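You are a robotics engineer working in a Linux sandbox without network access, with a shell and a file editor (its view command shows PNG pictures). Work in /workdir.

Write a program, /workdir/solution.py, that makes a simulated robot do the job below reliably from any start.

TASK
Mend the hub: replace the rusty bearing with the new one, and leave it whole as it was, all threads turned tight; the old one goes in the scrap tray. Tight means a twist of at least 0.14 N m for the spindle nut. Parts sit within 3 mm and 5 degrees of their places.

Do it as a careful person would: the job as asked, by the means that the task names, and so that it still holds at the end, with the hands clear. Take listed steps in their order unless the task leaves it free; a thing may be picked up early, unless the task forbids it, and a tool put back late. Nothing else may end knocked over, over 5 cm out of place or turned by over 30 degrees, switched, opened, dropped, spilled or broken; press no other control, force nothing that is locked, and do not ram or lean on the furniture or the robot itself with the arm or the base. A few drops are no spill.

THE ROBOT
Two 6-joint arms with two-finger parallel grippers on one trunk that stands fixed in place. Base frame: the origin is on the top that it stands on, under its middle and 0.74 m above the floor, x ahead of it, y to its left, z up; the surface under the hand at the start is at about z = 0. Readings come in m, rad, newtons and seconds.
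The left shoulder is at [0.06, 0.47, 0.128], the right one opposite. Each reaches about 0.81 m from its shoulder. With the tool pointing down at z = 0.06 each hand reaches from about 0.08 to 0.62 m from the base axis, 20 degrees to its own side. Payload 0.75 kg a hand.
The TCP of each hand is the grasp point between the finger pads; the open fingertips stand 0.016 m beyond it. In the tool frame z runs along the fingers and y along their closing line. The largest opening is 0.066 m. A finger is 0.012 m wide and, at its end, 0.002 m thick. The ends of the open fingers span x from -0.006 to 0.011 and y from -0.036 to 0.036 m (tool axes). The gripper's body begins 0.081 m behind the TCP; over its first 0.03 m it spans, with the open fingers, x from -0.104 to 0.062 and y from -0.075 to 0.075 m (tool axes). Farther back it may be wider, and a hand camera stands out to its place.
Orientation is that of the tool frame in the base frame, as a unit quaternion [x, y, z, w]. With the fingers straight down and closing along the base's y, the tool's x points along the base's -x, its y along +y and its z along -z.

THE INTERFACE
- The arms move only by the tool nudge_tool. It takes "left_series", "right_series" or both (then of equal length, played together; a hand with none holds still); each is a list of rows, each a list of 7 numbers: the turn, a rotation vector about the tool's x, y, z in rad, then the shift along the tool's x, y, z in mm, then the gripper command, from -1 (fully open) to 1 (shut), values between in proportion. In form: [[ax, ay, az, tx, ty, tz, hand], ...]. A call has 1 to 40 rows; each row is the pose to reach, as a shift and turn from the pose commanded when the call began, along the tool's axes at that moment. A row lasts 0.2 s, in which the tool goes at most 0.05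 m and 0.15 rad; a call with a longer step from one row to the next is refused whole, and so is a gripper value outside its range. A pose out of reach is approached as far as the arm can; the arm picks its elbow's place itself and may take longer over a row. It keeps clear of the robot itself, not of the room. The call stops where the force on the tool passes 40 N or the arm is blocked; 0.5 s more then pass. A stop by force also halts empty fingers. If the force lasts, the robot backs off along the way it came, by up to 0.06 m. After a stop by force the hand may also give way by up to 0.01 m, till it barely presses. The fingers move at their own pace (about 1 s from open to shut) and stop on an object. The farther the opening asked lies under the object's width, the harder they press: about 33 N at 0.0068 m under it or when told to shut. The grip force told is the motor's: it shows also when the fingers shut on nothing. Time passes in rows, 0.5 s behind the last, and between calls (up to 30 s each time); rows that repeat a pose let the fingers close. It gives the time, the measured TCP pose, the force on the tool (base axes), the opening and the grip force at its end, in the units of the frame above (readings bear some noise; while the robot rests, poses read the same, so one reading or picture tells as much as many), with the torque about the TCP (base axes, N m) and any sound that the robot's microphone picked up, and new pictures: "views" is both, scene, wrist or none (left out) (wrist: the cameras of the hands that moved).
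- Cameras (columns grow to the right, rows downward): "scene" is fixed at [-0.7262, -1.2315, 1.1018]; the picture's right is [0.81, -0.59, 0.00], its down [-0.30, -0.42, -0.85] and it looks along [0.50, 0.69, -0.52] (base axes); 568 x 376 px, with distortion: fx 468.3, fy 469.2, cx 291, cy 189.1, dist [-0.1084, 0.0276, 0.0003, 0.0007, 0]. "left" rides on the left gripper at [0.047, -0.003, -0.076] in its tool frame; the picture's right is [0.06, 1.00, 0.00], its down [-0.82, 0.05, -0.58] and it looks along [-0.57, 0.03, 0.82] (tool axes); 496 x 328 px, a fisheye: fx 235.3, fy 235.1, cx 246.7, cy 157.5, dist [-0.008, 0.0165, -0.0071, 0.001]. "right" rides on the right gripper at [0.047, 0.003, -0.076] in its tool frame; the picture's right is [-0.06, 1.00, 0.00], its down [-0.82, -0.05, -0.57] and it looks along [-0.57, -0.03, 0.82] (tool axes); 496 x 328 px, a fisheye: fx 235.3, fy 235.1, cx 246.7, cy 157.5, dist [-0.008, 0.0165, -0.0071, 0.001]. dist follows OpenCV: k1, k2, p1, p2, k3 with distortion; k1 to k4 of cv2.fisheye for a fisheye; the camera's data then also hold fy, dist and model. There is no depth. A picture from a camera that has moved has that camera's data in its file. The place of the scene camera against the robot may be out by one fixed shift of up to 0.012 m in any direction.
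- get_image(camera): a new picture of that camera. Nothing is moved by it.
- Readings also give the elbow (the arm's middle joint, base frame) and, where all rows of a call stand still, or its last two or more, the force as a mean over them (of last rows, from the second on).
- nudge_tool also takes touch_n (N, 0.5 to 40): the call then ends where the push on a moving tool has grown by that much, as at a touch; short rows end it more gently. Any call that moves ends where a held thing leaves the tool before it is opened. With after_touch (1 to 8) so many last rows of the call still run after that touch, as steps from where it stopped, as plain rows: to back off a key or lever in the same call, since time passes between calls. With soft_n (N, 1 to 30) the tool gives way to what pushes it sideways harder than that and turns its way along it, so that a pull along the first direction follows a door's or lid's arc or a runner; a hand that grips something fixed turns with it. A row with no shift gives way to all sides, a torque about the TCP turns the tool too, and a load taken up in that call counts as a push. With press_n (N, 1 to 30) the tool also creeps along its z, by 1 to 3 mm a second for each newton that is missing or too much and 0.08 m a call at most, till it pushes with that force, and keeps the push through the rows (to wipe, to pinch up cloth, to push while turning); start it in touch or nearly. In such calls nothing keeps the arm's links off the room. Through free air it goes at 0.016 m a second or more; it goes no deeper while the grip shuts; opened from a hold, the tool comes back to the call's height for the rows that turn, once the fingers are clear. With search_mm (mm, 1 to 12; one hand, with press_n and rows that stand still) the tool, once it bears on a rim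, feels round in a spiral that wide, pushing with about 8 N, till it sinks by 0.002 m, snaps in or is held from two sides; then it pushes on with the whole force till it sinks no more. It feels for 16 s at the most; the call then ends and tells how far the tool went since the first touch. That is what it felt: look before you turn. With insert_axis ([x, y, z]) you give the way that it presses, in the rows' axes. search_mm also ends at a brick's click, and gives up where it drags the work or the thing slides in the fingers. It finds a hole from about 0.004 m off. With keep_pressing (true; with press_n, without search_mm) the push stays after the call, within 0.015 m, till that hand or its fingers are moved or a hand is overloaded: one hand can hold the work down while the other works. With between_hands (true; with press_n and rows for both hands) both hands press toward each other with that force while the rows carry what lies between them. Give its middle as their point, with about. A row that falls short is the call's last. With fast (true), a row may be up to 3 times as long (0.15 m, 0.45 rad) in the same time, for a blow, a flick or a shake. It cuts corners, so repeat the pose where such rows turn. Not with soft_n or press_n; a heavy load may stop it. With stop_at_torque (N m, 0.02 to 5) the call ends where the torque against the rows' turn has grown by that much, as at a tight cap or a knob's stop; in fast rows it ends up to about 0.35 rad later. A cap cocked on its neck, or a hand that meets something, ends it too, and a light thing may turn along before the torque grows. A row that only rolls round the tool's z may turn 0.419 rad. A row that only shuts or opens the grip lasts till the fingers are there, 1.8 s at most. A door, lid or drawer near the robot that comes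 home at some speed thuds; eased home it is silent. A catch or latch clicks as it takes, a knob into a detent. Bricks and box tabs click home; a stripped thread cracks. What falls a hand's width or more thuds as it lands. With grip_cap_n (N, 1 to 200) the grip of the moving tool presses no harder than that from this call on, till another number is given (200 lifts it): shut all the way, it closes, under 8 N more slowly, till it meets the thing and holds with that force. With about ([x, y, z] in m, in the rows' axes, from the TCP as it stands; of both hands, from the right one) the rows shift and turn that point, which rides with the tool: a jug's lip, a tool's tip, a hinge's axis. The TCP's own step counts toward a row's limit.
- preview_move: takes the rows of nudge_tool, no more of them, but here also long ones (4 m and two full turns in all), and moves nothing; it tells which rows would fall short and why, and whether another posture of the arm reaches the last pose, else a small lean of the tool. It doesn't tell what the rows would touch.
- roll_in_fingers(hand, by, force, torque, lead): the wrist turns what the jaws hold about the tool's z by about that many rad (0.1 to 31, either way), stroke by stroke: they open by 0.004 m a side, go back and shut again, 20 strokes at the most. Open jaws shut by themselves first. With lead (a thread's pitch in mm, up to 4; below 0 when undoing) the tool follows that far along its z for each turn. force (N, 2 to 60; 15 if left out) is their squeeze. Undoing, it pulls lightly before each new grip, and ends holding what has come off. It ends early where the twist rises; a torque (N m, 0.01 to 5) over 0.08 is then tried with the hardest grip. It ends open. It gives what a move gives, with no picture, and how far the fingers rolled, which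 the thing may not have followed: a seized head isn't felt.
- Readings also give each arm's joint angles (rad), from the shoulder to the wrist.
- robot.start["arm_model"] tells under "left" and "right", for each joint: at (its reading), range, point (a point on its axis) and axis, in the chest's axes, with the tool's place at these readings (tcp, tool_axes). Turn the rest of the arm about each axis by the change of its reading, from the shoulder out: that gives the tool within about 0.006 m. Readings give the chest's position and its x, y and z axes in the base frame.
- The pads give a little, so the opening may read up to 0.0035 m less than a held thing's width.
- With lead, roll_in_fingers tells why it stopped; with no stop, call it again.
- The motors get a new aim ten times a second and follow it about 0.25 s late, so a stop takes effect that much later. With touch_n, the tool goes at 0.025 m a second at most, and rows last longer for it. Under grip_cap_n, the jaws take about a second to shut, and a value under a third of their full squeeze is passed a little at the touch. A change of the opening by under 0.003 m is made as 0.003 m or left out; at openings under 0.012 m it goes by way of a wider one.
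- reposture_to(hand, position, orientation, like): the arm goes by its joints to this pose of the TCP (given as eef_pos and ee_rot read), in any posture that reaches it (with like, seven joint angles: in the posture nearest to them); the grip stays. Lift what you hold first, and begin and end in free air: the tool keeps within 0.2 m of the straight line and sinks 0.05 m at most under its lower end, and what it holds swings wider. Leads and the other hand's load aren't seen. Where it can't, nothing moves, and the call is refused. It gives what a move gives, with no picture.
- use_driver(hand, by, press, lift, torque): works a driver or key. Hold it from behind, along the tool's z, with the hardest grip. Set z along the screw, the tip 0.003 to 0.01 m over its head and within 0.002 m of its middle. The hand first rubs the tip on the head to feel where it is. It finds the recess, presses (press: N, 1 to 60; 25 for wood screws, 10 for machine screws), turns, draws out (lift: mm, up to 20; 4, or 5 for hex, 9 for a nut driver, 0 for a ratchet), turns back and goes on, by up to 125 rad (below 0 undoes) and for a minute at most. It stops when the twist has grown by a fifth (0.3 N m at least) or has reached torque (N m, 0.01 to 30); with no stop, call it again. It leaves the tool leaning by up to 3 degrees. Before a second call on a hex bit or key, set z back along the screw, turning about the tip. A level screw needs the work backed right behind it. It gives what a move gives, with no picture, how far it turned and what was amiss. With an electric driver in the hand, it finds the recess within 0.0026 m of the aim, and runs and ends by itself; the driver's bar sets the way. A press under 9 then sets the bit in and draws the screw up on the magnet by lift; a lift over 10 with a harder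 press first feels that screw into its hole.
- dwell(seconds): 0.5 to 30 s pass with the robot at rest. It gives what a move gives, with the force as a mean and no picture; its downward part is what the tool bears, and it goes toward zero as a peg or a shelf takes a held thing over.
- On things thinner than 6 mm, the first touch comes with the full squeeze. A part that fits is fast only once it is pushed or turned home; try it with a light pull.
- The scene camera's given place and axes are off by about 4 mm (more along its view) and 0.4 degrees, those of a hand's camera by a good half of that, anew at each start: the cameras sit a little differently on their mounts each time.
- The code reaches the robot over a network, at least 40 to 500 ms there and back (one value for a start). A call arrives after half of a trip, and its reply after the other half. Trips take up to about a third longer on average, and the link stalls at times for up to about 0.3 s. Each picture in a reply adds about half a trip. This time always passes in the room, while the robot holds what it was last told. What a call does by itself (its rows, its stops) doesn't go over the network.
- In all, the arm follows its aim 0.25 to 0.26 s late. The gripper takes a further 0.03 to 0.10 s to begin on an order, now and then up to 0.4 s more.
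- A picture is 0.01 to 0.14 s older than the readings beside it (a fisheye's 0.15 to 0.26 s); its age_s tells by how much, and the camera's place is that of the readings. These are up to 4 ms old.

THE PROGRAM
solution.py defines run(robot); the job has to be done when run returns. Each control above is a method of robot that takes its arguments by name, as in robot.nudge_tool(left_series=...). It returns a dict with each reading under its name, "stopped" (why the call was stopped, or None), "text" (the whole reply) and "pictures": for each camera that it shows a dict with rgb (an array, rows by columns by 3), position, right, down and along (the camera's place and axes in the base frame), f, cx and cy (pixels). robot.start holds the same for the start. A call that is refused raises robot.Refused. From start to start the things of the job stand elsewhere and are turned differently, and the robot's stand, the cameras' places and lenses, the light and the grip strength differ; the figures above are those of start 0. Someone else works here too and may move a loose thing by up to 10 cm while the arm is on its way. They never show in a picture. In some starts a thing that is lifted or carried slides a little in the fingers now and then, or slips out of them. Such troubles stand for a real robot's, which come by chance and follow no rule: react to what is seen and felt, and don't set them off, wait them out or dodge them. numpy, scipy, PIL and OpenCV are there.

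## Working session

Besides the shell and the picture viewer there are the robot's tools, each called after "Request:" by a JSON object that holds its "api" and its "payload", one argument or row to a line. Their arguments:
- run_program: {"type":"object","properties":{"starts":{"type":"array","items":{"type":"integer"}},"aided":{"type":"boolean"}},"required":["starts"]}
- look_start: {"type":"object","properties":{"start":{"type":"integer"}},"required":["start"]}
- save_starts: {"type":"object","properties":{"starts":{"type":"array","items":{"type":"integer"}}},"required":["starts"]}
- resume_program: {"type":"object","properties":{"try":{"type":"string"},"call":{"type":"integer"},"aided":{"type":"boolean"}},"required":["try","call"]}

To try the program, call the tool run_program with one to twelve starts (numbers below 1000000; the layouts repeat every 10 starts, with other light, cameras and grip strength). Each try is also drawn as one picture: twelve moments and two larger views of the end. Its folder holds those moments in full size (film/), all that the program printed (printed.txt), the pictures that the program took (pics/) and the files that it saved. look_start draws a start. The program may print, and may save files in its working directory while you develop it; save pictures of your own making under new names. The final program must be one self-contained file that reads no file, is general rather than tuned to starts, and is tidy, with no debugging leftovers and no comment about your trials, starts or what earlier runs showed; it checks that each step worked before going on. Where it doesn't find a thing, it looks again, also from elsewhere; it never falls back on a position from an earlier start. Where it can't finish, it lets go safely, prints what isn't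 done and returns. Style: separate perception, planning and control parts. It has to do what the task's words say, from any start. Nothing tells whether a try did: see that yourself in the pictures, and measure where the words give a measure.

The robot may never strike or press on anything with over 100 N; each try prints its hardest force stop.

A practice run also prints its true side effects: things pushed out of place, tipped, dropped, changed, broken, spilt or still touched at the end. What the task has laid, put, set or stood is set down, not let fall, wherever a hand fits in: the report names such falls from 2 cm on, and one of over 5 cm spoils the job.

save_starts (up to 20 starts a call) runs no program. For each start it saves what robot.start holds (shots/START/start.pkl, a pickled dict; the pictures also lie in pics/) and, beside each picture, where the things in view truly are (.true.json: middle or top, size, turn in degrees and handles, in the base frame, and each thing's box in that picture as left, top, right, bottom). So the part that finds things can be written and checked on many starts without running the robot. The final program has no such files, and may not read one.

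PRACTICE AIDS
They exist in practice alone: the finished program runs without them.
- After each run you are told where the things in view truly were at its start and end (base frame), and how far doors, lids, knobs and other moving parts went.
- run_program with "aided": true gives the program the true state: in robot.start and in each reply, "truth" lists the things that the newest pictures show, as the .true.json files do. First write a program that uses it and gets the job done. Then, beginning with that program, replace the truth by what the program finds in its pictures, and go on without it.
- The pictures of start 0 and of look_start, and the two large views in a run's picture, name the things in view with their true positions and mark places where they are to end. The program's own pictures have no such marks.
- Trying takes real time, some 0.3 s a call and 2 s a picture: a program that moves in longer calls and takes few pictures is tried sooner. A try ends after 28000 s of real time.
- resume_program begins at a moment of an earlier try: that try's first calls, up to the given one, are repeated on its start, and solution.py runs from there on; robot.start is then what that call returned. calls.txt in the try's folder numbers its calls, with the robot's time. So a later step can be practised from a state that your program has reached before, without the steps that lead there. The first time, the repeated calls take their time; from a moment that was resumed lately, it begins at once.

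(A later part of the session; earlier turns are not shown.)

```bash
cd /workdir && cat src/43_scout.py src/50_job.py src/41_fit.py
```

```text
class Scout:
    """Moves the hands' cameras about to learn where things are."""

    def __init__(self, hands, bench):
        self.hands, self.bench = hands, bench
        self.earlier = []

    def nearest(self, place):
        return min(self.hands, key=lambda hand: apart(hand.chain.shoulder, place))

    def hand_for(self, place):
        """The hand that does the fine work on the spindle, if it reaches a place; else the other."""
        near = self.nearest(self.bench.axis)
        return near if apart(near.chain.shoulder, place) < 0.535 else self.nearest(place)

    def find_hub(self):
        lead_together({hand: Pose(at_height(hand.pose.place, max(hand.pose.place[2], 0.32)), hand.pose.axes)
                       for hand in self.hands}, 0.03)
        stand_by(*self.hands)
        for x, y in ((0.15, 0.06), (0.25, 0.1), (0.15, 0.22)):
            for hand in self.hands:
                hand.move(leaning(hand, [x, hand.outward * y, 0.32]))
                hub = find_capped_hub(hand.look())
                if hub.score > SEEN:
                    self.bench.places[HUB] = hand.levelled(hub)
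                stand_by(hand)
                if hub.score > SEEN:
                    return
        raise Trouble("the hub is not to be seen")

    def calibrate_on_hub(self, hand, goal):
        """Learn a hand's errors at a pose over the capped hub; the first look of all fixes the spindle's axis."""
        bench = self.bench
        for count in range(4):
            hand.settle(goal, 0.002)
            guess = Pose(at_height(bench.places[HUB].place, HUB.seat))
            hub = fit_hub(hand.look(), guess, 0.025, 0.015, 0.2, capped=True)
            if hub.score < SEEN:
                raise Trouble(f"the {hand.side} camera does not make out the hub")
            if bench.axis is None:
                bench.axis = at_height(hand.levelled(hub).place, 0.0)
            bench.places[HUB] = Pose(bench.seat(HUB).place, turn(hub.yaw * UP))
            hand.calibrate(hub, bench.seat(HUB).place)
            if count and hub.score > SURE and hub.tilt < 0.02:
                break

    def calibrate_on_fixture(self, hand):
        hand.set_jaws(FULL_OPENING)
        for radius, lean in ((0.015, 0.12), (0.004, 0.04)):
            hand.travel(hand.over_spindle(SPINDLE_TOP + 0.02))
            fixture = fit_fixture(hand.look(), Pose(self.bench.axis), radius, radius, lean)
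            if fixture.score < SEEN:
                raise Trouble(f"the {hand.side} camera does not make out the spindle")
            hand.calibrate(fixture, self.bench.axis)

    def survey(self):
        """Four views of the whole bench from above."""
        axis, views = self.bench.axis, []
        stand_by(*self.hands)
        for hand in self.hands:
            hand.move(leaning(hand, [axis[0], axis[1] / 2 + hand.outward * 0.11, 0.32]))
            views.append(hand.look())
            stand_by(hand)
            views.append(hand.look())
        return views

    def remember(self):
        """Keep how the bench looks, to tell later where a part has fallen."""
        self.earlier = [looks_of(view) for view in self.survey()]

    def map_bench(self):
        """Find the bare wood, the tray and the new bearing."""
        bench, views = self.bench, self.survey()
        tray = find_tray(views)
        if tray.score < 0.6 and bench.tray is None:
            raise Trouble("the scrap tray is not to be seen")
        bench.free, bench.tray = free_wood(views, bench.axis), tray if tray.score >= 0.6 else bench.tray
        fresh = best_of(find_upright(views, FRESH, bench.open_to(FRESH)))
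        if fresh.score > SEEN:
            bench.places[FRESH] = fresh
        else:
            self.locate(FRESH)
        for part in filter(bench.on_bench, bench.places):
            bench.free |= cells_round(bench.places[part].place, part.radius + 0.015) & ~tray_cells(bench.tray)
        self.earlier = [looks_of(view) for view in views]

    def examine(self, part, guesses, radius, depth):
        """Look closely from two sides; the best of the guesses that is not some other part."""
        bench, top = self.bench, max(part.span(guess)[1] for guess in guesses)
        place = at_height(np.mean([part.middle(guess) for guess in guesses], axis=0), top)
        hand, views = self.hand_for(place), []
        hand.set_jaws(FULL_OPENING)
        for goal in bench.planner().viewpoints(hand, place):
            hand.travel(goal, 0.004)
            views.append(hand.look_for(part))
        if not views:
            raise Trouble("there is no room to look")
        pose = fit_twice(views, part, guesses, radius, depth)
        for other, known in bench.places.items():
            alike = other.shape is part.shape or bench.on_bench(other) and other is not HUB
            if alike and norm(part.middle(pose) - other.middle(known)) < other.radius:
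                return best_of([])
        return pose

    def examine_at(self, part, place, on_edge=False):
        """A washer on its edge looks like any straight edge, so it is sought like that only where it was left so."""
        tilts = part.rests[:1] if part is WASHER and not on_edge else part.rests
        guesses = [pose for tilt in tilts for pose in part.poses(place, tilt)]
        return self.examine(part, guesses, max(0.02, 0.6 * part.radius), 0.012)

    def see_seat(self, hand, part):
        """Look closely for a part in its place on the spindle."""
        hand.set_jaws(FULL_OPENING)
        hand.travel(hand.over_spindle(max(SPINDLE_TOP, part.seat + part.height) + 0.02), 0.003)
        return fit_seated(hand.look_for(part), part, self.bench.seat(part))

    def see_studs(self):
        """Note how the hub stands turned on the spindle, where it spins at a touch."""
        bench, hand = self.bench, self.nearest(self.bench.axis)
        hand.set_jaws(FULL_OPENING)
        hand.travel(hand.over_spindle(0.165), 0.003)
        hub = fit_hub(hand.look(), bench.places[HUB], 0.004, 0.004, capped=bench.seated(CAP))
        if hub.score > SEEN:
            bench.places[HUB].axes = turn(hub.yaw * UP)

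    def spindle_looks(self, part):
        heights = np.arange(part.seat, SPINDLE_TOP + 0.006, 0.01)
        tilts = [0.0] if part is HUB else np.arange(0.0, 0.9, 0.2)
        perched = [pose for z in heights for tilt in tilts for pose in part.poses(self.bench.axis + z * UP, tilt)]
        yield partial(self.examine, part, perched, 0.01, 0.005)
        yield partial(self.see_seat, self.nearest(self.bench.axis), part)

    def bench_looks(self, part):
        if self.bench.seated(HUB):
            self.see_studs()
        views, allowed = self.survey(), self.bench.open_to(part)
        standing = [pose.place for pose in find_upright(views, part, allowed)]
        for view in views:
            for post in self.bench.small_posts():
                view.hide_post(*post)
        for place in find_changes(self.earlier, views, part, allowed)[:4] + standing[:3]:
            yield partial(self.examine_at, part, place)

    def flange_looks(self, part):
        for angle in np.arange(np.pi / 4, 2 * np.pi, np.pi / 2) if HUB in self.bench.places else []:
            yield partial(self.examine_at, part, self.bench.places[HUB].apply(0.046 * heading(angle) + FLANGE_TOP * UP))

    def locate(self, part):
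        """Find a part that is not where it was thought to be: near there, on the spindle, the bench or the hub."""
        bench, best = self.bench, best_of([])
        last = bench.lost[part] = bench.places.pop(part, None) or bench.lost.get(part)
        expected = last is not None and apart(part.middle(last), bench.axis) < 0.015
        searches = [self.spindle_looks(part), self.bench_looks(part)][::1 if expected else -1]
        if last is not None and not expected:
            under = at_height(part.middle(last), part.span(last)[0])
            searches.insert(0, [partial(self.examine_at, part, under, last.tilt > ASKEW)])
        belief = partial(bench.belief, part, last=last)
        for look in chain(*searches, self.flange_looks(part)):
            with suppress(Trouble):
                best = max(best, look(), key=lambda pose: (pose.score > SEEN, belief(pose)))
            if belief(best) > SURE:
                break
        if best.score < SEEN:
            raise Trouble(f"the {part.name} is not to be seen")
        bench.places[part] = steadied(best)
        if bench.seated(part):
            bench.places[part].place = bench.seat(part).place

    def confirm(self, hand, part):
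        """Make sure that a part sits in its place on the spindle."""
        bench = self.bench
        bench.places[part] = self.see_seat(hand, part)
        if bench.places[part].score < SEEN or not bench.seated(part):
            self.locate(part)
        if not bench.seated(part):
            raise Trouble(f"the {part.name} is not in its place")
        bench.places[part] = bench.seat(part)

    def see_tray(self, hand):
        """Look at the tray from above, and note if it has been moved; gives the view."""
        bench = self.bench
        hand.travel(grasp_over(bench.tray.place, 0.17, hand.chain.facing(bench.tray.place)), 0.01)
        view = hand.look()
        tray = find_tray([view])
        if 0.7 < tray.score < 1.4 and apart(tray.place, bench.tray.place) > 0.025:
            bench.tray = tray
        return view


# --------------------------------------------------------------------- job

TRIES = 8


class Job:
    """Strip the hub, change the bearing, and build it up again. Each step can be taken again after a mishap."""

    def __init__(self, robot):
        self.bench = Bench()
        self.hands = [Hand(robot, side, self.bench) for side in ("left", "right")]
        self.hands[0].partner, self.hands[1].partner = self.hands[::-1]
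        self.scout = Scout(self.hands, self.bench)
        self.carrier = HubCarrier(self.hands, self.bench)
        self.first_yaw = None

    @property
    def near(self):
        return self.scout.nearest(self.bench.axis)

    def steps(self):
        """What is to be done, in order: in words, as a call, and the part that it handles."""
        def each(words, step, *parts):
            return [(words.format(part.name), partial(step, part), part) for part in parts]

        room = [("look over the bench", self.scout.map_bench, None), ("make room for the hub", self.make_room, FRESH)]
        return [("find the hub", self.take_stock, None), *room, ("sight the spindle", self.sight_hub, None),
                *each("take off the {}", self.stow, CAP, NUT, WASHER), *room,
                ("lift off the hub", self.remove_hub, HUB), ("sight the bare spindle", self.sight_fixture, None),
                *each("take off the {}", self.stow, SPACER), ("scrap the rusty bearing", self.scrap, RUSTY),
                *each("fit the {}", self.mount, FRESH, SPACER), ("put back the hub", self.refit_hub, HUB),
                *each("fit the {}", self.mount, OUTER, WASHER, NUT, CAP),
                ("turn the hub as it stood", self.turn_back, None)]

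    def attempt(self, step, part):
        for count in range(TRIES):
            try:
                if count:
                    self.recover(part)
                return step()
            except Trouble as trouble:
                print(f"Mishap: {trouble}.")
        raise Trouble("no more tries")

    def recover(self, part):
        """Free the hands, and find out what has become of the part."""
        if not self.free_hands() and part:
            self.scout.locate(part)
        if part is HUB and not self.bench.on_bench(OUTER):
            self.check_outer()

    def check_outer(self):
        """If the outer bearing has come out of the hub, put it on the bench."""
        bench, hub = self.bench, self.bench.places[HUB]
        bench.set_hub(hub.place)
        with suppress(Trouble):
            self.scout.locate(OUTER)
            inside = OUTER.middle(hub.local(bench.places[OUTER]))
            if inside[2] > HUB.height or norm(inside[:2]) > OUTER.radius:
                self.attempt(partial(self.stow, OUTER), OUTER)
        bench.set_hub(hub.place)

    def free_hands(self):
        """Put down what is held; True if it was parked."""
        self.carrier.let_down()
        return any([hand.clear() for hand in self.hands])

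    def stop(self):
        """Put down whatever is held, if need be just where it is, and take the hands away."""
        for action in (self.free_hands, self.carrier.let_down, *(hand.give_up for hand in self.hands)):
            with suppress(Trouble):
                action()
        stand_by(*self.hands)

    def take_stock(self):
        self.scout.find_hub()
        for hand in self.hands:
            above = at_height(self.bench.places[HUB].place, 0.2) + [0, hand.outward * 0.04, 0]
            self.scout.calibrate_on_hub(hand, leaning(hand, above))
            stand_by(hand)
        for part in (RUSTY, SPACER, OUTER, WASHER, NUT, CAP):
            self.bench.places[part] = self.bench.seat(part)

    def make_room(self):
        """Choose the hub's waiting place; move the new bearing if a much better one is under it."""
        bench = self.bench
        bench.hub_plan, cleared = bench.hub_parking(self.hands), bench.hub_parking(self.hands, without=[FRESH])
        if cleared.cost < bench.hub_plan.cost - 0.25:
            bench.hub_plan = cleared
            hand = self.scout.nearest(bench.places[FRESH].place)
            hand.take(FRESH)
            hand.park()

    def sight_hub(self):
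        self.near.travel(self.near.over_spindle(0.165), 0.003)
        self.scout.calibrate_on_hub(self.near, self.near.over_spindle(0.165))
        if self.first_yaw is None:
            self.first_yaw = self.bench.places[HUB].yaw

    def turn_back(self):
        for _ in range(4):
            self.sight_hub()
            angle = wrap(self.first_yaw - self.bench.places[HUB].yaw, HUB.shape.period)
            if abs(angle) < 0.035:
                return
            spin_hub(self.near, angle)
        raise Trouble("the hub does not turn")

    def sight_fixture(self):
        for hand in (self.near.partner, self.near):
            self.scout.calibrate_on_fixture(hand)

    def stow(self, part):
        """Get a part to stand upright on the bench."""
        for _ in range(5):
            if self.bench.on_bench(part) and self.bench.places[part].tilt < ASKEW:
                return
            hand = self.scout.hand_for(self.bench.places[part].place)
            hand.take(part)
            hand.park()
        raise Trouble(f"the {part.name} does not come to stand upright")

    def fetch(self, part):
        """Get a part upright into the hand that is to fit it, if need be by way of the bench."""
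        for _ in range(4):
            place, steady = self.bench.places[part].place, self.bench.on_bench(part) or self.bench.seated(part)
            hand = self.scout.nearest(place) if part is FRESH else self.scout.hand_for(place)
            hand.take(part)
            fitter = hand if part is FRESH else self.near
            if steady and hand is fitter and abs(hand.load.lean) < ASKEW:
                return hand
            hand.park(*{fitter} - {hand})
        raise Trouble(f"the {part.name} does not come to stand upright")

    def scrap(self):
        bench = self.bench
        hand = self.scout.nearest(bench.tray.place)
        if not bench.in_tray(RUSTY):
            if not bench.threaded(RUSTY) and self.scout.nearest(bench.places[RUSTY].place) is not hand:
                hand.partner.take(RUSTY)
                hand.partner.park(hand)
            hand.take(RUSTY)
            self.scout.see_tray(hand)
            hand.set_down(bench.tray.place + TRAY_FLOOR * UP)
        hand.set_jaws(FULL_OPENING)
        bench.places[RUSTY] = fit_part(self.scout.see_tray(hand), RUSTY, bench.places[RUSTY], 0.015, 0.012)
        if bench.places[RUSTY].score < SEEN or not bench.in_tray(RUSTY):
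            raise Trouble("the rusty bearing is not in the tray")

    def mount(self, part):
        """Fit a small part, unless it has come with the hub, and check it."""
        hand = self.near
        if part is not OUTER or not self.bench.seated(part):
            hand = self.fetch(part)
            {NUT: screw_on, CAP: press_on}.get(part, slide_on)(hand)
        self.scout.confirm(hand, part)

    def remove_hub(self):
        if not self.bench.on_bench(HUB):
            self.carrier.to_bench()
        self.scout.remember()

    def refit_hub(self):
        if not self.bench.seated(HUB):
            self.carrier.to_spindle()
        self.scout.remember()


def run(robot):
    job = Job(robot)
    steps = job.steps()
    for index, (_, step, part) in enumerate(steps):
        try:
            job.attempt(step, part)
        except Trouble:
            print("Not done:", "; ".join(words for words, _, _ in steps[index:]))
            break
    job.stop()


TIGHT = 0.42
THREAD_TOP = 0.119
PITCH = 0.0015
NUT_OPENING = 0.045


def grip_nut(hand, foot, yaw):
    foot = hand.bench.axis + np.clip(foot, NUT.seat, THREAD_TOP) * UP
    hand.settle(Pose(foot + (NUT.grip + FINGER_REACH) * UP, hand_axes(yaw)), 0.0016)
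    hand.grip(NUT, Pose(foot, turn((yaw + np.pi / 2) * UP)))


def go_back(hand, angle):
    """Open on the nut and turn back for the next stroke."""
    hand.load = None
    hand.jaws(NUT_OPENING)
    hand.roll(angle)


def unscrew(hand):
    """Undo the nut by half turns, till it follows a light pull."""
    shape = with_tubes(NUT.shape, [*SPINDLE_TUBES, (0.0226, 0.026, 0.072, 0.112)], NUT.seat)
    hand.set_jaws(FULL_OPENING)
    hand.travel(hand.over_spindle(0.145), 0.002)
    nut = fit(hand.look(), shape, hand.bench.places[NUT], 0.004, 0.008)
    if nut.score < SEEN:
        raise Trouble("the nut is not to be seen")
    foot = NUT.seat if nut.place[2] < NUT.seat + 0.003 else nut.place[2]
    yaw = squared(NUT, steadied(nut), hand.chain.facing(nut.place) - np.pi / 2)
    hand.set_jaws(NUT_OPENING)
    hand.move(Pose(hand.pose.place, hand_axes(yaw)))
    for _ in range(24):
        grip_nut(hand, foot, yaw)
        hand.roll(np.pi)
        foot += PITCH / 2
        if foot > THREAD_TOP - 0.0025 and hand.comes_free():
            return
        go_back(hand, -np.pi)
    raise Trouble("the nut does not come off")


def tighten(hand):
    """Turn on in small steps; True once the twist is well above what counts as tight."""
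    start = hand.pose.place
    for step in range(30):
        hand.roll(-0.015)
        if apart(hand.pose.place, start) > 0.003 or step > 8 and hand.torque[2] < 0.17:
            return False
        if hand.torque[2] > TIGHT:
            return True
    return False


def screw_on(hand):
    """Run the nut down by half turns till the twist rises, then tighten it from a fresh grip."""
    first = hand.chain.facing(hand.bench.axis) + np.pi / 2
    hand.bring_over(SPINDLE_TOP + 0.006, first)
    hand.slide_down(THREAD_TOP)
    for stroke in range(1, 22):
        running = hand.roll(-np.pi, 0.4 if stroke < 9 else 0.05, stop_at_torque=0.17) and hand.torque[2] < 0.2
        yaw = hand.chain.unwound(hand.pose)
        back = first - yaw - wrap(first - yaw, np.pi / 3)
        go_back(hand, back)
        grip_nut(hand, THREAD_TOP - stroke * PITCH / 2, yaw + back)
        if not running and tighten(hand):
            hand.let_go()
            return
        if stroke < 4:
            hand.lead(hand.aim.shifted(-0.002 * UP), 0.002)
    raise Trouble("the nut does not get tight")


def press_on(hand):
    """Set the cap on the hub and press till it snaps in."""
    hand.bring_over(SPINDLE_TOP + 0.006)
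    hand.slide_down(CAP.seat + 0.004, 0.014)
    for _ in range(18):
        if "snap" in hand.heard or not hand.lead(hand.aim.shifted(-0.002 * UP), 0.002):
            break
    if "snap" not in hand.heard:
        raise Trouble("the cap does not snap in")
    hand.let_go()


def spin_hub(hand, angle):
    """Turn the hub on its bearings, by its barrel."""
    hand.settle(hand.over_spindle(HUB.seat + HUB.height - 0.009), 0.001, 0.01)
    hand.jaws(0.0)
    hand.roll(angle, 0.03)
    hand.ease()
    hand.jaws(FULL_OPENING)


def hook_on(hand):
    """Hang the washer's low side over the spindle's tip and draw it across: flat, it would tip in the fingers."""
    axis, yaw = hand.bench.axis, hand.chain.facing(hand.bench.axis)

    def over(out, height):
        return hand.load.hand_over(axis + out * heading(yaw) + (SPINDLE_TOP + height) * UP, yaw, -0.2)

    hand.travel(over(-0.0025, 0.008), 0.002)
    hand.gauge()
    hand.settle(over(-0.0025, 0.004), 0.0006)
    for out, height in ((-0.002, -0.004), (0.002, -0.008), (0.0, -0.012)):
        hand.lead(over(out, height), 0.002)


def slide_on(hand):
    """Put a ring over the spindle and lower it to its seat."""
    part = hand.load.part
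    if part is WASHER:
        hook_on(hand)
    else:
        hand.bring_over(SPINDLE_TOP + 0.007)
    if part is FRESH:
        hand.settle(hand.load.hand_over(hand.bench.axis + 0.068 * UP, hand_yaw(hand.aim.axes)), 0.0006, 0.008)
    if part is OUTER:
        hand.slide_down(HUB.seat + HUB.height - part.grip)
    else:
        hand.slide_down(part.seat)
    hand.let_go(0.005 if part in (WASHER, OUTER) else 0.016)
```

```bash
cd /workdir && cat src/10_view.py dev/vlib.py; cat tmp/x4.py
```

```text
# -------------------------------------------------------------- perception

WOOD = np.array([0.24, 0.33], np.float32)


def sample(image, pixels):
    """Bilinear values of an image at an array of (column, row) places."""
    flat = np.asarray(pixels, np.float32).reshape(-1, 2)
    rows = np.resize(flat, (-(-len(flat) // 1024), 1024, 2))
    values = cv2.remap(image, rows, None, cv2.INTER_LINEAR)
    values = values.reshape(rows.shape[0] * 1024, -1)[:len(flat)]
    return values.reshape(np.shape(pixels)[:-1] + image.shape[2:])


def camera_of(picture):
    axes = np.array([picture["right"], picture["down"], picture["along"]], float).T
    return Pose(np.array(picture["position"], float), Rotation.from_matrix(axes).as_matrix())


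class View:
    """One picture with its camera, its edges and its colours."""

    def __init__(self, picture, camera=None):
        self.camera = camera or camera_of(picture)
        self.focal = np.array([picture["f"], picture.get("fy", picture["f"])])
        self.middle = np.array([picture["cx"], picture["cy"]])
        self.lens = np.array(picture["dist"], float)
        self.fisheye = picture["model"] == "fisheye"
        rgb = cv2.GaussianBlur(np.asarray(picture["rgb"], np.float32), (0, 0), 0.8)
        self.bright = rgb.mean(axis=2)
        logs = np.log(cv2.GaussianBlur(rgb, (0, 0), 0.8) + 6)
        self.chroma = logs[..., :2] - logs[..., 1:]
        lit = (rgb.max(axis=2) > 6).astype(np.uint8)
        self.usable = cv2.erode(lit, np.ones((5, 5))).astype(np.float32)
        self.usable[[0, 1, -2, -1]] = self.usable[:, [0, 1, -2, -1]] = 0
        self._find_edges(rgb)

    @cached_property
    def tint(self):
        """Each pixel's colour against that of the wooden bench top in this picture."""
        woody = (np.abs(self.chroma - WOOD) < [0.14, 0.16]).all(axis=2) & (self.usable > 0)
        return self.chroma - (np.median(self.chroma[woody], axis=0) if woody.sum() > 500 else WOOD)

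    def _find_edges(self, rgb):
        dx, dy = (cv2.Scharr(rgb, -1, *order) / 32 for order in ((1, 0), (0, 1)))
        xx, xy, yy = ((a * b).mean(axis=2) for a, b in ((dx, dx), (dx, dy), (dy, dy)))
        self.tensor = np.dstack([xx + yy, xx - yy, 2 * xy])
        grain = np.percentile(np.sqrt(xx + yy)[self.usable > 0], 30)
        self.faint = 1.5 * grain + 0.012 * cv2.GaussianBlur(self.bright, (0, 0), 3) + 0.3
        self.edges = self.tensor[..., 1:] / (xx + yy + self.faint ** 2)[..., None]

    def _distort(self, radius):
        k = self.lens if self.fisheye else [*self.lens[:2], 0, 0]
        square = radius * radius
        return 1 + square * (k[0] + square * (k[1] + square * (k[2] + square * k[3])))

    def project(self, points):
        local = (points - self.camera.place) @ self.camera.axes
        side = np.hypot(local[..., 0], local[..., 1]) + 1e-12
        angle = np.minimum(np.arctan2(side, local[..., 2]), 1.45)
        radius = angle if self.fisheye else np.tan(angle)
        scale = radius * self._distort(radius) / side
        return local[..., :2] * scale[..., None] * self.focal + self.middle

    def rays(self, pixels):
        offset = (np.asarray(pixels, float) - self.middle) / self.focal
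        seen = np.linalg.norm(offset, axis=-1, keepdims=True) + 1e-12
        radius = seen
        for _ in range(8):
            radius = seen / self._distort(radius)
        angle = radius if self.fisheye else np.arctan(radius)
        local = np.concatenate([offset / seen * np.sin(angle), np.cos(angle)], axis=-1)
        return local @ self.camera.axes.T

    def on_level(self, pixels, z):
        rays = self.rays(pixels)
        reach = (z - self.camera.place[2]) / np.minimum(rays[..., 2:], -1e-3)
        return self.camera.place + rays * reach

    def hide(self, outline):
        """Leave out the part of the picture that a closed outline in space covers."""
        steps = np.linspace(0, 1, 8, endpoint=False)[:, None, None]
        dense = outline + steps * (np.roll(outline, -1, axis=0) - outline)
        pixels = np.round(self.project(dense.transpose(1, 0, 2).reshape(-1, 3))).astype(np.int32)
        cv2.fillPoly(self.usable, [pixels], 0)
        cv2.polylines(self.usable, [pixels], True, 0, 4)

    def hide_edges(self, shape, pose):
        """Leave out the edges of a known thing, so that they are not taken for those of another."""
        points, tangents = shape.seen_from((self.camera.place - pose.place) @ pose.axes)
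        ends = self.project(pose.apply(points[:, None] + [[-0.0014], [0.0014]] * tangents[:, None]))
        cv2.polylines(self.usable, np.round(8 * ends).astype(np.int32), False, 0, 2, shift=3)

    def hide_post(self, place, radius, height):
        ends = np.array([at_height(place, 0.0), at_height(place, height)])
        width = 2 * radius * self.focal[0] / norm(ends[1] - self.camera.place)
        cv2.line(self.usable, *np.round(self.project(ends)).astype(int).tolist(), 0, int(width) + 2)


@dataclass
class Shape:
    """The edges of a thing as points with tangents, its round walls, and the tubes that hide them.

    Round its z, a wall is (radius, z) at both ends, and a tube (inner, outer, foot, top).
    """
    points: np.ndarray
    tangents: np.ndarray
    tubes: tuple = ()
    walls: tuple = ()
    period: float = 0.0

    @staticmethod
    def of(*outlines, tubes=(), walls=(), period=0.0):
        return Shape(*(np.vstack(part) for part in zip(*outlines)), tuple(tubes), tuple(walls), period)

    def seen_from(self, eye):
        """The edge points that an eye sees, and their tangents."""
        outlines = [(self.points, self.tangents)] + [edge for wall in self.walls for edge in silhouette(wall, eye)]
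        points, tangents = (np.vstack(part) for part in zip(*outlines))
        rays = (eye - points) / np.linalg.norm(eye - points, axis=1, keepdims=True)
        rise = np.where(np.abs(rays[:, 2]) < 1e-6, 1e-6, rays[:, 2])
        nearest = -(points * rays)[:, :2].sum(axis=1) / ((rays * rays)[:, :2].sum(axis=1) + 1e-12)
        seen = np.ones(len(points), bool)
        for inner, outer, foot, top in self.tubes:
            low, high = np.sort([(foot + 0.0002 - points[:, 2]) / rise, (top - 0.0002 - points[:, 2]) / rise], axis=0)
            low = np.maximum(low, 0.0006)
            radii = [np.linalg.norm((points + rays * t[:, None])[:, :2], axis=1)
                     for t in (np.clip(nearest, low, high), low, high)]
            seen &= ~((high > low) & (radii[0] < outer) & (np.maximum(*radii[1:]) > inner))
        return points[seen], tangents[seen]


def circle(radius, z, middle=(0.0, 0.0), count=None):
    count = count or int(np.clip(2400 * radius, 14, 110))
    angle = np.linspace(0, 2 * np.pi, count, endpoint=False)
    x, y = np.cos(angle), np.sin(angle)
    return (np.column_stack([middle[0] + radius * x, middle[1] + radius * y, np.full(count, z)]),
            np.column_stack([-y, x, np.zeros(count)]))


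def line(start, end, count):
    start, end = np.array(start, float), np.array(end, float)
    steps = (np.arange(count)[:, None] + 0.5) / count
    return start + steps * (end - start), np.tile((end - start) / norm(end - start), (count, 1))


def polygon(sides, radius, z, count, phase=0.0):
    corners = [radius * heading(phase + 2 * np.pi * k / sides) + z * UP for k in range(sides + 1)]
    return [line(a, b, count) for a, b in zip(corners, corners[1:])]


def silhouette(wall, eye):
    """The two lines along which an eye sees a round wall end."""
    (wide, foot), (narrow, top) = wall
    radius, distance = wide + (narrow - wide) * (eye[2] - foot) / (top - foot), norm(eye[:2])
    if abs(radius) >= distance:
        return []
    sides = [heading(bearing_of(eye) + way * np.arccos(radius / distance)) for way in (-1, 1)]
    count = int(np.ceil(500 * (top - foot) * distance / norm(eye)))
    return [line(wide * side + foot * UP, narrow * side + top * UP, count) for side in sides]


def outline_in(view, shape, pose):
    """The visible edge points of a shape: in space, in the picture, and their normals there."""
    points, tangents = shape.seen_from((view.camera.place - pose.place) @ pose.axes)
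    points = pose.apply(points)
    pixels = view.project(points)
    along = view.project(points + 1e-4 * tangents @ pose.axes.T) - pixels
    along /= np.linalg.norm(along, axis=1, keepdims=True) + 1e-12
    return points, pixels, np.column_stack([-along[:, 1], along[:, 0]])


def doubled(normals):
    return np.column_stack([normals[:, 0] ** 2 - normals[:, 1] ** 2, 2 * normals[:, 0] * normals[:, 1]])


def match_shifts(view, shape, pose, shifts):
    """How well the shape lies on the picture's edges after each of the shifts."""
    points, _, normals = outline_in(view, shape, pose)
    pixels = view.project(points + shifts[:, None])
    usable = sample(view.usable, pixels)
    agreement = (sample(view.edges, pixels) * doubled(normals)).sum(axis=2)
    return (agreement * usable).sum(axis=1) / (0.7 * usable.sum(axis=1) + 0.3 * len(points) + 1e-9)


def nearest_edges(view, pixels, normals, reach):
    """For each point, the offset of the best edge along its normal, and that edge's weight."""
    offsets = np.arange(-reach - 0.5, reach + 0.75, 0.5)
    tensor = sample(view.tensor, pixels[:, None] + offsets[:, None] * normals[:, None])
    agreement = (tensor[..., 1:] * doubled(normals)[:, None]).sum(axis=2)
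    strength = np.sqrt(np.maximum(agreement, 0))
    before, here, after = strength[:, :-2], strength[:, 1:-1], strength[:, 2:]
    clear = (here ** 2 / (tensor[:, 1:-1, 0] + sample(view.faint, pixels)[:, None] ** 2 + 1e-9))
    merit = clear * (here >= before) * (here > after)
    best = np.argmax(merit * here ** 0.3 * np.exp(-0.7 * (offsets[1:-1] / reach) ** 2), axis=1)
    pick = np.arange(len(pixels)), best
    bend = np.minimum(before[pick] - 2 * here[pick] + after[pick], -1e-6)
    offset = offsets[1:-1][best] + np.clip(0.25 * (before[pick] - after[pick]) / bend, -0.3, 0.3)
    return offset, merit[pick] * (sample(view.usable, pixels) > 0.99)


def refine(view, shape, pose, spread, prior=None):
    """Pull a pose onto the nearest edges; spread is the doubt in its shift and turn."""
    prior = prior or pose
    stiffness = 1 / np.maximum(spread, 1e-7) ** 2
    for reach in (3.0, 2.5, 2.0, 1.5, 1.5, 1.5):
        points, pixels, normals = outline_in(view, shape, pose)
        offset, weight = nearest_edges(view, pixels, normals, reach)
        slopes = np.column_stack([((view.project(points + 1e-5 * axis) - pixels) * normals).sum(axis=1)
                                  for axis in np.eye(3)]) / 1e-5
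        jacobian = np.hstack([slopes, np.cross(points - pose.place, slopes)])
        drift = np.r_[pose.place - prior.place, turn_vector(pose.axes @ prior.axes.T)]
        step = np.zeros(6)
        for _ in range(3):
            trust = 0.5 * weight / (1 + ((offset - jacobian @ step) / (0.35 * reach)) ** 2) ** 2
            step = np.linalg.solve((jacobian.T * trust) @ jacobian + np.diag(stiffness),
                                   jacobian.T @ (trust * offset) - stiffness * drift)
        pose = Pose(pose.place + step[:3], turn(step[3:]) @ pose.axes)
    _, pixels, normals = outline_in(view, shape, pose)
    offset, weight = nearest_edges(view, pixels, normals, 2.0)
    usable = sample(view.usable, pixels) > 0.99
    support = (weight * np.exp(-0.5 * (offset / 0.8) ** 2)).sum()
    return replace(pose, score=float(support / (0.8 * usable.sum() + 0.2 * len(usable) + 1e-9)))


def search(view, shape, guess, radius, depth, count=4):
    """The best rough poses within radius of a guess and within depth of its height."""
    sight = guess.apply(shape.points.mean(axis=0)) - view.camera.place
    pitch = max(1.6 * norm(sight) / view.focal[0], radius / 32)
    across = np.arange(-np.ceil(radius / pitch), np.ceil(radius / pitch) + 1) * pitch
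    grid = np.stack(np.meshgrid(across, across, [0.0]), axis=-1).reshape(len(across), -1, 3)
    size = np.linalg.norm(shape.points[:, :2], axis=1).max()
    rise = min(pitch * abs(sight[2]) / size, 0.006)
    found = []
    for z in np.arange(-np.floor(depth / rise), np.floor(depth / rise) + 1) * rise:
        shifts = grid + sight * z / sight[2]
        scores = match_shifts(view, shape, guess, shifts.reshape(-1, 3)).reshape(grid.shape[:2])
        peaks = scores >= cv2.dilate(scores, np.ones((5, 5)))
        found += zip(scores[peaks], shifts[peaks])
    found.sort(key=lambda entry: -entry[0])
    return [Pose(guess.place + shift, guess.axes, score) for score, shift in found[:count]]


def best_spin(view, shape, pose, spin):
    """The pose turned about its own axis by up to spin, so that the shape matches best."""
    poses = [replace(pose, axes=pose.axes @ turn(angle * UP)) for angle in np.arange(-spin, spin, 0.025)]
    return max(poses, key=lambda spun: match_shifts(view, shape, spun, np.zeros((1, 3)))[0])
import sys,json,glob,pickle,os
for f in sorted(glob.glob('/workdir/src/[012]*.py')): exec(open(f).read())
np.set_printoptions(precision=4, suppress=True, linewidth=200)
def loadpic(f):
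    d=json.load(open(f[:-4]+'.json')); d['rgb']=cv2.imread(f)[:,:,::-1].copy(); return d
def draw(pic,view,items,S=3,gamma=0.7,box=None,txt=''):
    im=(255*(pic['rgb'][:,:,::-1]/255.)**gamma).astype(np.uint8).copy()
    im[view.usable<0.5]=im[view.usable<0.5]*0.7+np.array([50,0,0])
    im=cv2.resize(im,None,fx=S,fy=S,interpolation=cv2.INTER_CUBIC); allp=[]
    for shape,pose in items:
        _,px,n=outline_in(view,shape,pose); off,w=nearest_edges(view,px,n,2.); allp.append(px)
        for u,o,ww in zip(px,off,w):
            if np.abs(u).max()<3000: cv2.circle(im,tuple(int(round((v+.5)*S-.5)) for v in u),1,(0,255,0) if ww>0.3 and abs(o)<0.9 else (0,0,255),-1 if S>2 else 0)
    if box is not None:
        c=(np.vstack(allp).min(0)+np.vstack(allp).max(0))/2; h,w_=pic['rgb'].shape[:2]
        x=int(np.clip(c[0]-box/2,0,w_-box)); y=int(np.clip(c[1]-box/2,0,h-box)); im=im[int(y*S):int(y*S)+int(box*S),int(x*S):int(x*S)+int(box*S)].copy()
    cv2.putText(im,txt,(3,14),0,0.45,(0,255,255),1)
    return im
def sheet(ims,cols,out='/workdir/tmp/m.png'):
    h=max(i.shape[0] for i in ims); w=max(i.shape[1] for i in ims)
    ims=[cv2.copyMakeBorder(i,0,h-i.shape[0],0,w-i.shape[1],0) for i in ims]
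    while len(ims)%cols: ims.append(ims[0]*0)
    cv2.imwrite(out,np.vstack([np.hstack(ims[i:i+cols]) for i in range(0,len(ims),cols)]))
def shapefit(make,theta,obs,spread,iters=6,fixed=(),sig=0.003):
    """obs: list of [view,pose]; fits shared shape parameters and the poses."""
    from scipy.optimize import least_squares
    names=[k for k in theta if k not in fixed]; th0=dict(theta); priors=[p for v,p in obs]
    for it in range(iters):
        sh=make(**theta); data=[]
        for v,p in obs:
            seen=sh.visible((v.camera.place-p.place)@p.axes); _,px,n=outline_in(v,sh,p); off,w=nearest_edges(v,px,n,3. if it<2 else 2. if it<4 else 1.5)
            data.append((seen,px+off[:,None]*n,n,np.sqrt(w)))
        def res(x):
            s=make(**{**theta,**{k:theta[k]+x[i]*1e-3 for i,k in enumerate(names)}}); out=[[(theta[k]+x[i]*1e-3-th0[k])/sig for i,k in enumerate(names)]]
            for j,((v,p),(seen,tg,n,w)) in enumerate(zip(obs,data)):
                d=x[len(names)+6*j:][:6]*[1e-3,1e-3,1e-3,1e-2,1e-2,1e-2]; q=Pose(p.place+d[:3],turn(d[3:])@p.axes)
                out+=[w*((v.project(q.apply(s.points[seen]))-tg)*n).sum(1), np.r_[q.place-priors[j].place,turn_vector(q.axes@priors[j].axes.T)]/spread*0.5]
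            return np.concatenate(out)
        x=least_squares(res,np.zeros(len(names)+6*len(obs)),loss='soft_l1',f_scale=0.5,max_nfev=8,diff_step=None).x
        theta={**theta,**{k:theta[k]+x[i]*1e-3 for i,k in enumerate(names)}}
        for j,o in enumerate(obs):
            d=x[len(names)+6*j:][:6]*[1e-3,1e-3,1e-3,1e-2,1e-2,1e-2]; o[1]=Pose(o[1].place+d[:3],turn(d[3:])@o[1].axes)
    print({k:round(v,4) for k,v in theta.items()})
    return theta
_M={}
def toolpose(r,side): return Pose(np.array(r[side+'_eef_pos']),Rotation.from_quat(r[side+'_ee_rot']).as_matrix())
def mount0(side,start=0):
    if (side,start) not in _M:
        S=pickle.load(open(f'/workdir/shots/{start}/start.pkl','rb')); t=toolpose(S,side); c=View(S['pictures'][side]).camera
        nom=Pose(t.axes.T@(c.place-t.place),t.axes.T@c.axes); _M[side,start]=(nom,calibrate_mount(S['pictures'][side],nom,0.066))
    return _M[side,start]
def oldlog(run):
    """views of the first dev harness (start 0)"""
    out=[]
    for tag,r in pickle.load(open(f'/workdir/runs/{run}/log.pkl','rb')):
        for side,pic in r['pictures'].items():
            if side=='scene' : continue
            nom,m=mount0(side); c=View(pic).camera; Rt=c.axes@nom.axes.T; t=Pose(c.place-Rt@nom.place,Rt)
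            v=View(pic,Pose(t.apply(m.place),t.axes@m.axes)); w=r.get(side+'_gripper_width',0.066)
            for o in finger_outlines(w): v.hide(t.apply(o))
            v.tool=t; v.pic=pic; v.side=side; v.truth={x['name']:x for x in r.get('truth') or [] if 'centre' in x}; out.append(v)
            if len(r['pictures'])>1: break
    return out
def survey_views(run):
    out=[]
    for o in pickle.load(open(f'/workdir/runs/{run}/views.pkl','rb')):
        t=Pose(**o['pose']); v=View(o['pic'],t.carry(Pose(**o['mount'])))
        for ol in finger_outlines(o['w']): v.hide(t.apply(ol))
        v.tool=t; v.pic=o['pic']; v.side=o['side']; v.tag=o['tag']; v.truth={x['name']:x for x in o['truth'] or [] if 'centre' in x}; out.append(v)
    return out
def logged(run):
    """fits.pkl entries with their views (picture files are numbered call + pictures so far)"""
    files=sorted((f for f in glob.glob(run+'/pics/*.png') if not os.path.basename(f).startswith('000')),key=lambda f:int(os.path.basename(f).split('_')[0]))
    nums=[int(os.path.basename(f).split('_')[0]) for f in files]
    calls=[int(l.split()[0]) for l in open(run+'/calls.txt') if 'get_image' in l][-len(files):]
    at=dict(zip(calls,files))
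    for e in pickle.load(open(run+'/fits.pkl','rb')):
        if e['pic'] not in at: continue
        pic=loadpic(at[e['pic']]); v=View(pic,Pose(**e['camera'])); v.usable=np.unpackbits(e['usable'])[:v.usable.size].reshape(v.usable.shape).astype(np.float32); v.pic=pic
        yield e,v

def twice(run):
    """fit_twice entries with their two views"""
    files=sorted((f for f in glob.glob(run+'/pics/*.png') if not os.path.basename(f).startswith('000')),key=lambda f:int(os.path.basename(f).split('_')[0]))
    at=dict(enumerate(f for f in files if 'scene' not in f)); parts={p.name:p for p in (CAP,NUT,WASHER,OUTER,HUB,SPACER,RUSTY,FRESH)}
    for e in pickle.load(open(run+'/fits.pkl','rb')):
        if e['name']!='fit_twice': continue
        vs=[]
        for c,cam,u in zip(e['pics'],e['cameras'],e['usables']):
            pic=loadpic(at[c]); v=View(pic,Pose(**cam)); v.usable=np.unpackbits(u)[:v.usable.size].reshape(v.usable.shape).astype(np.float32); v.pic=pic; vs.append(v)
        yield e,vs,parts[e['part']],[Pose(**g) for g in e['guesses']]
exec(open('/workdir/dev/vlib.py').read())
ims=[]
for run in ('071_start1','071_start4','071_start0','063_start45'):
    for e,v in logged('/workdir/runs/'+run):
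        if e['name']!='fit' or len(e['args'])<5 or e['args'][2:]!=[0.003,0.006,0.03]: continue
        g=Pose(**e['args'][1])
        if abs(g.place[2]-SPACER.seat)>1e-4: continue
        ims.append(draw(v.pic,v,[(with_tubes(SPACER.shape,SPINDLE_TUBES,SPACER.seat),Pose(**e['pose']))],S=4,box=110,txt='%s %.2f'%(run,e['pose']['score'])))
        v.usable[:]=1; ims.append(draw(v.pic,v,[(SPINDLE_TIP,Pose(at_height(g.place,0)))],S=4,box=110)); break
sheet(ims[0::2]+ims[1::2],4)
```

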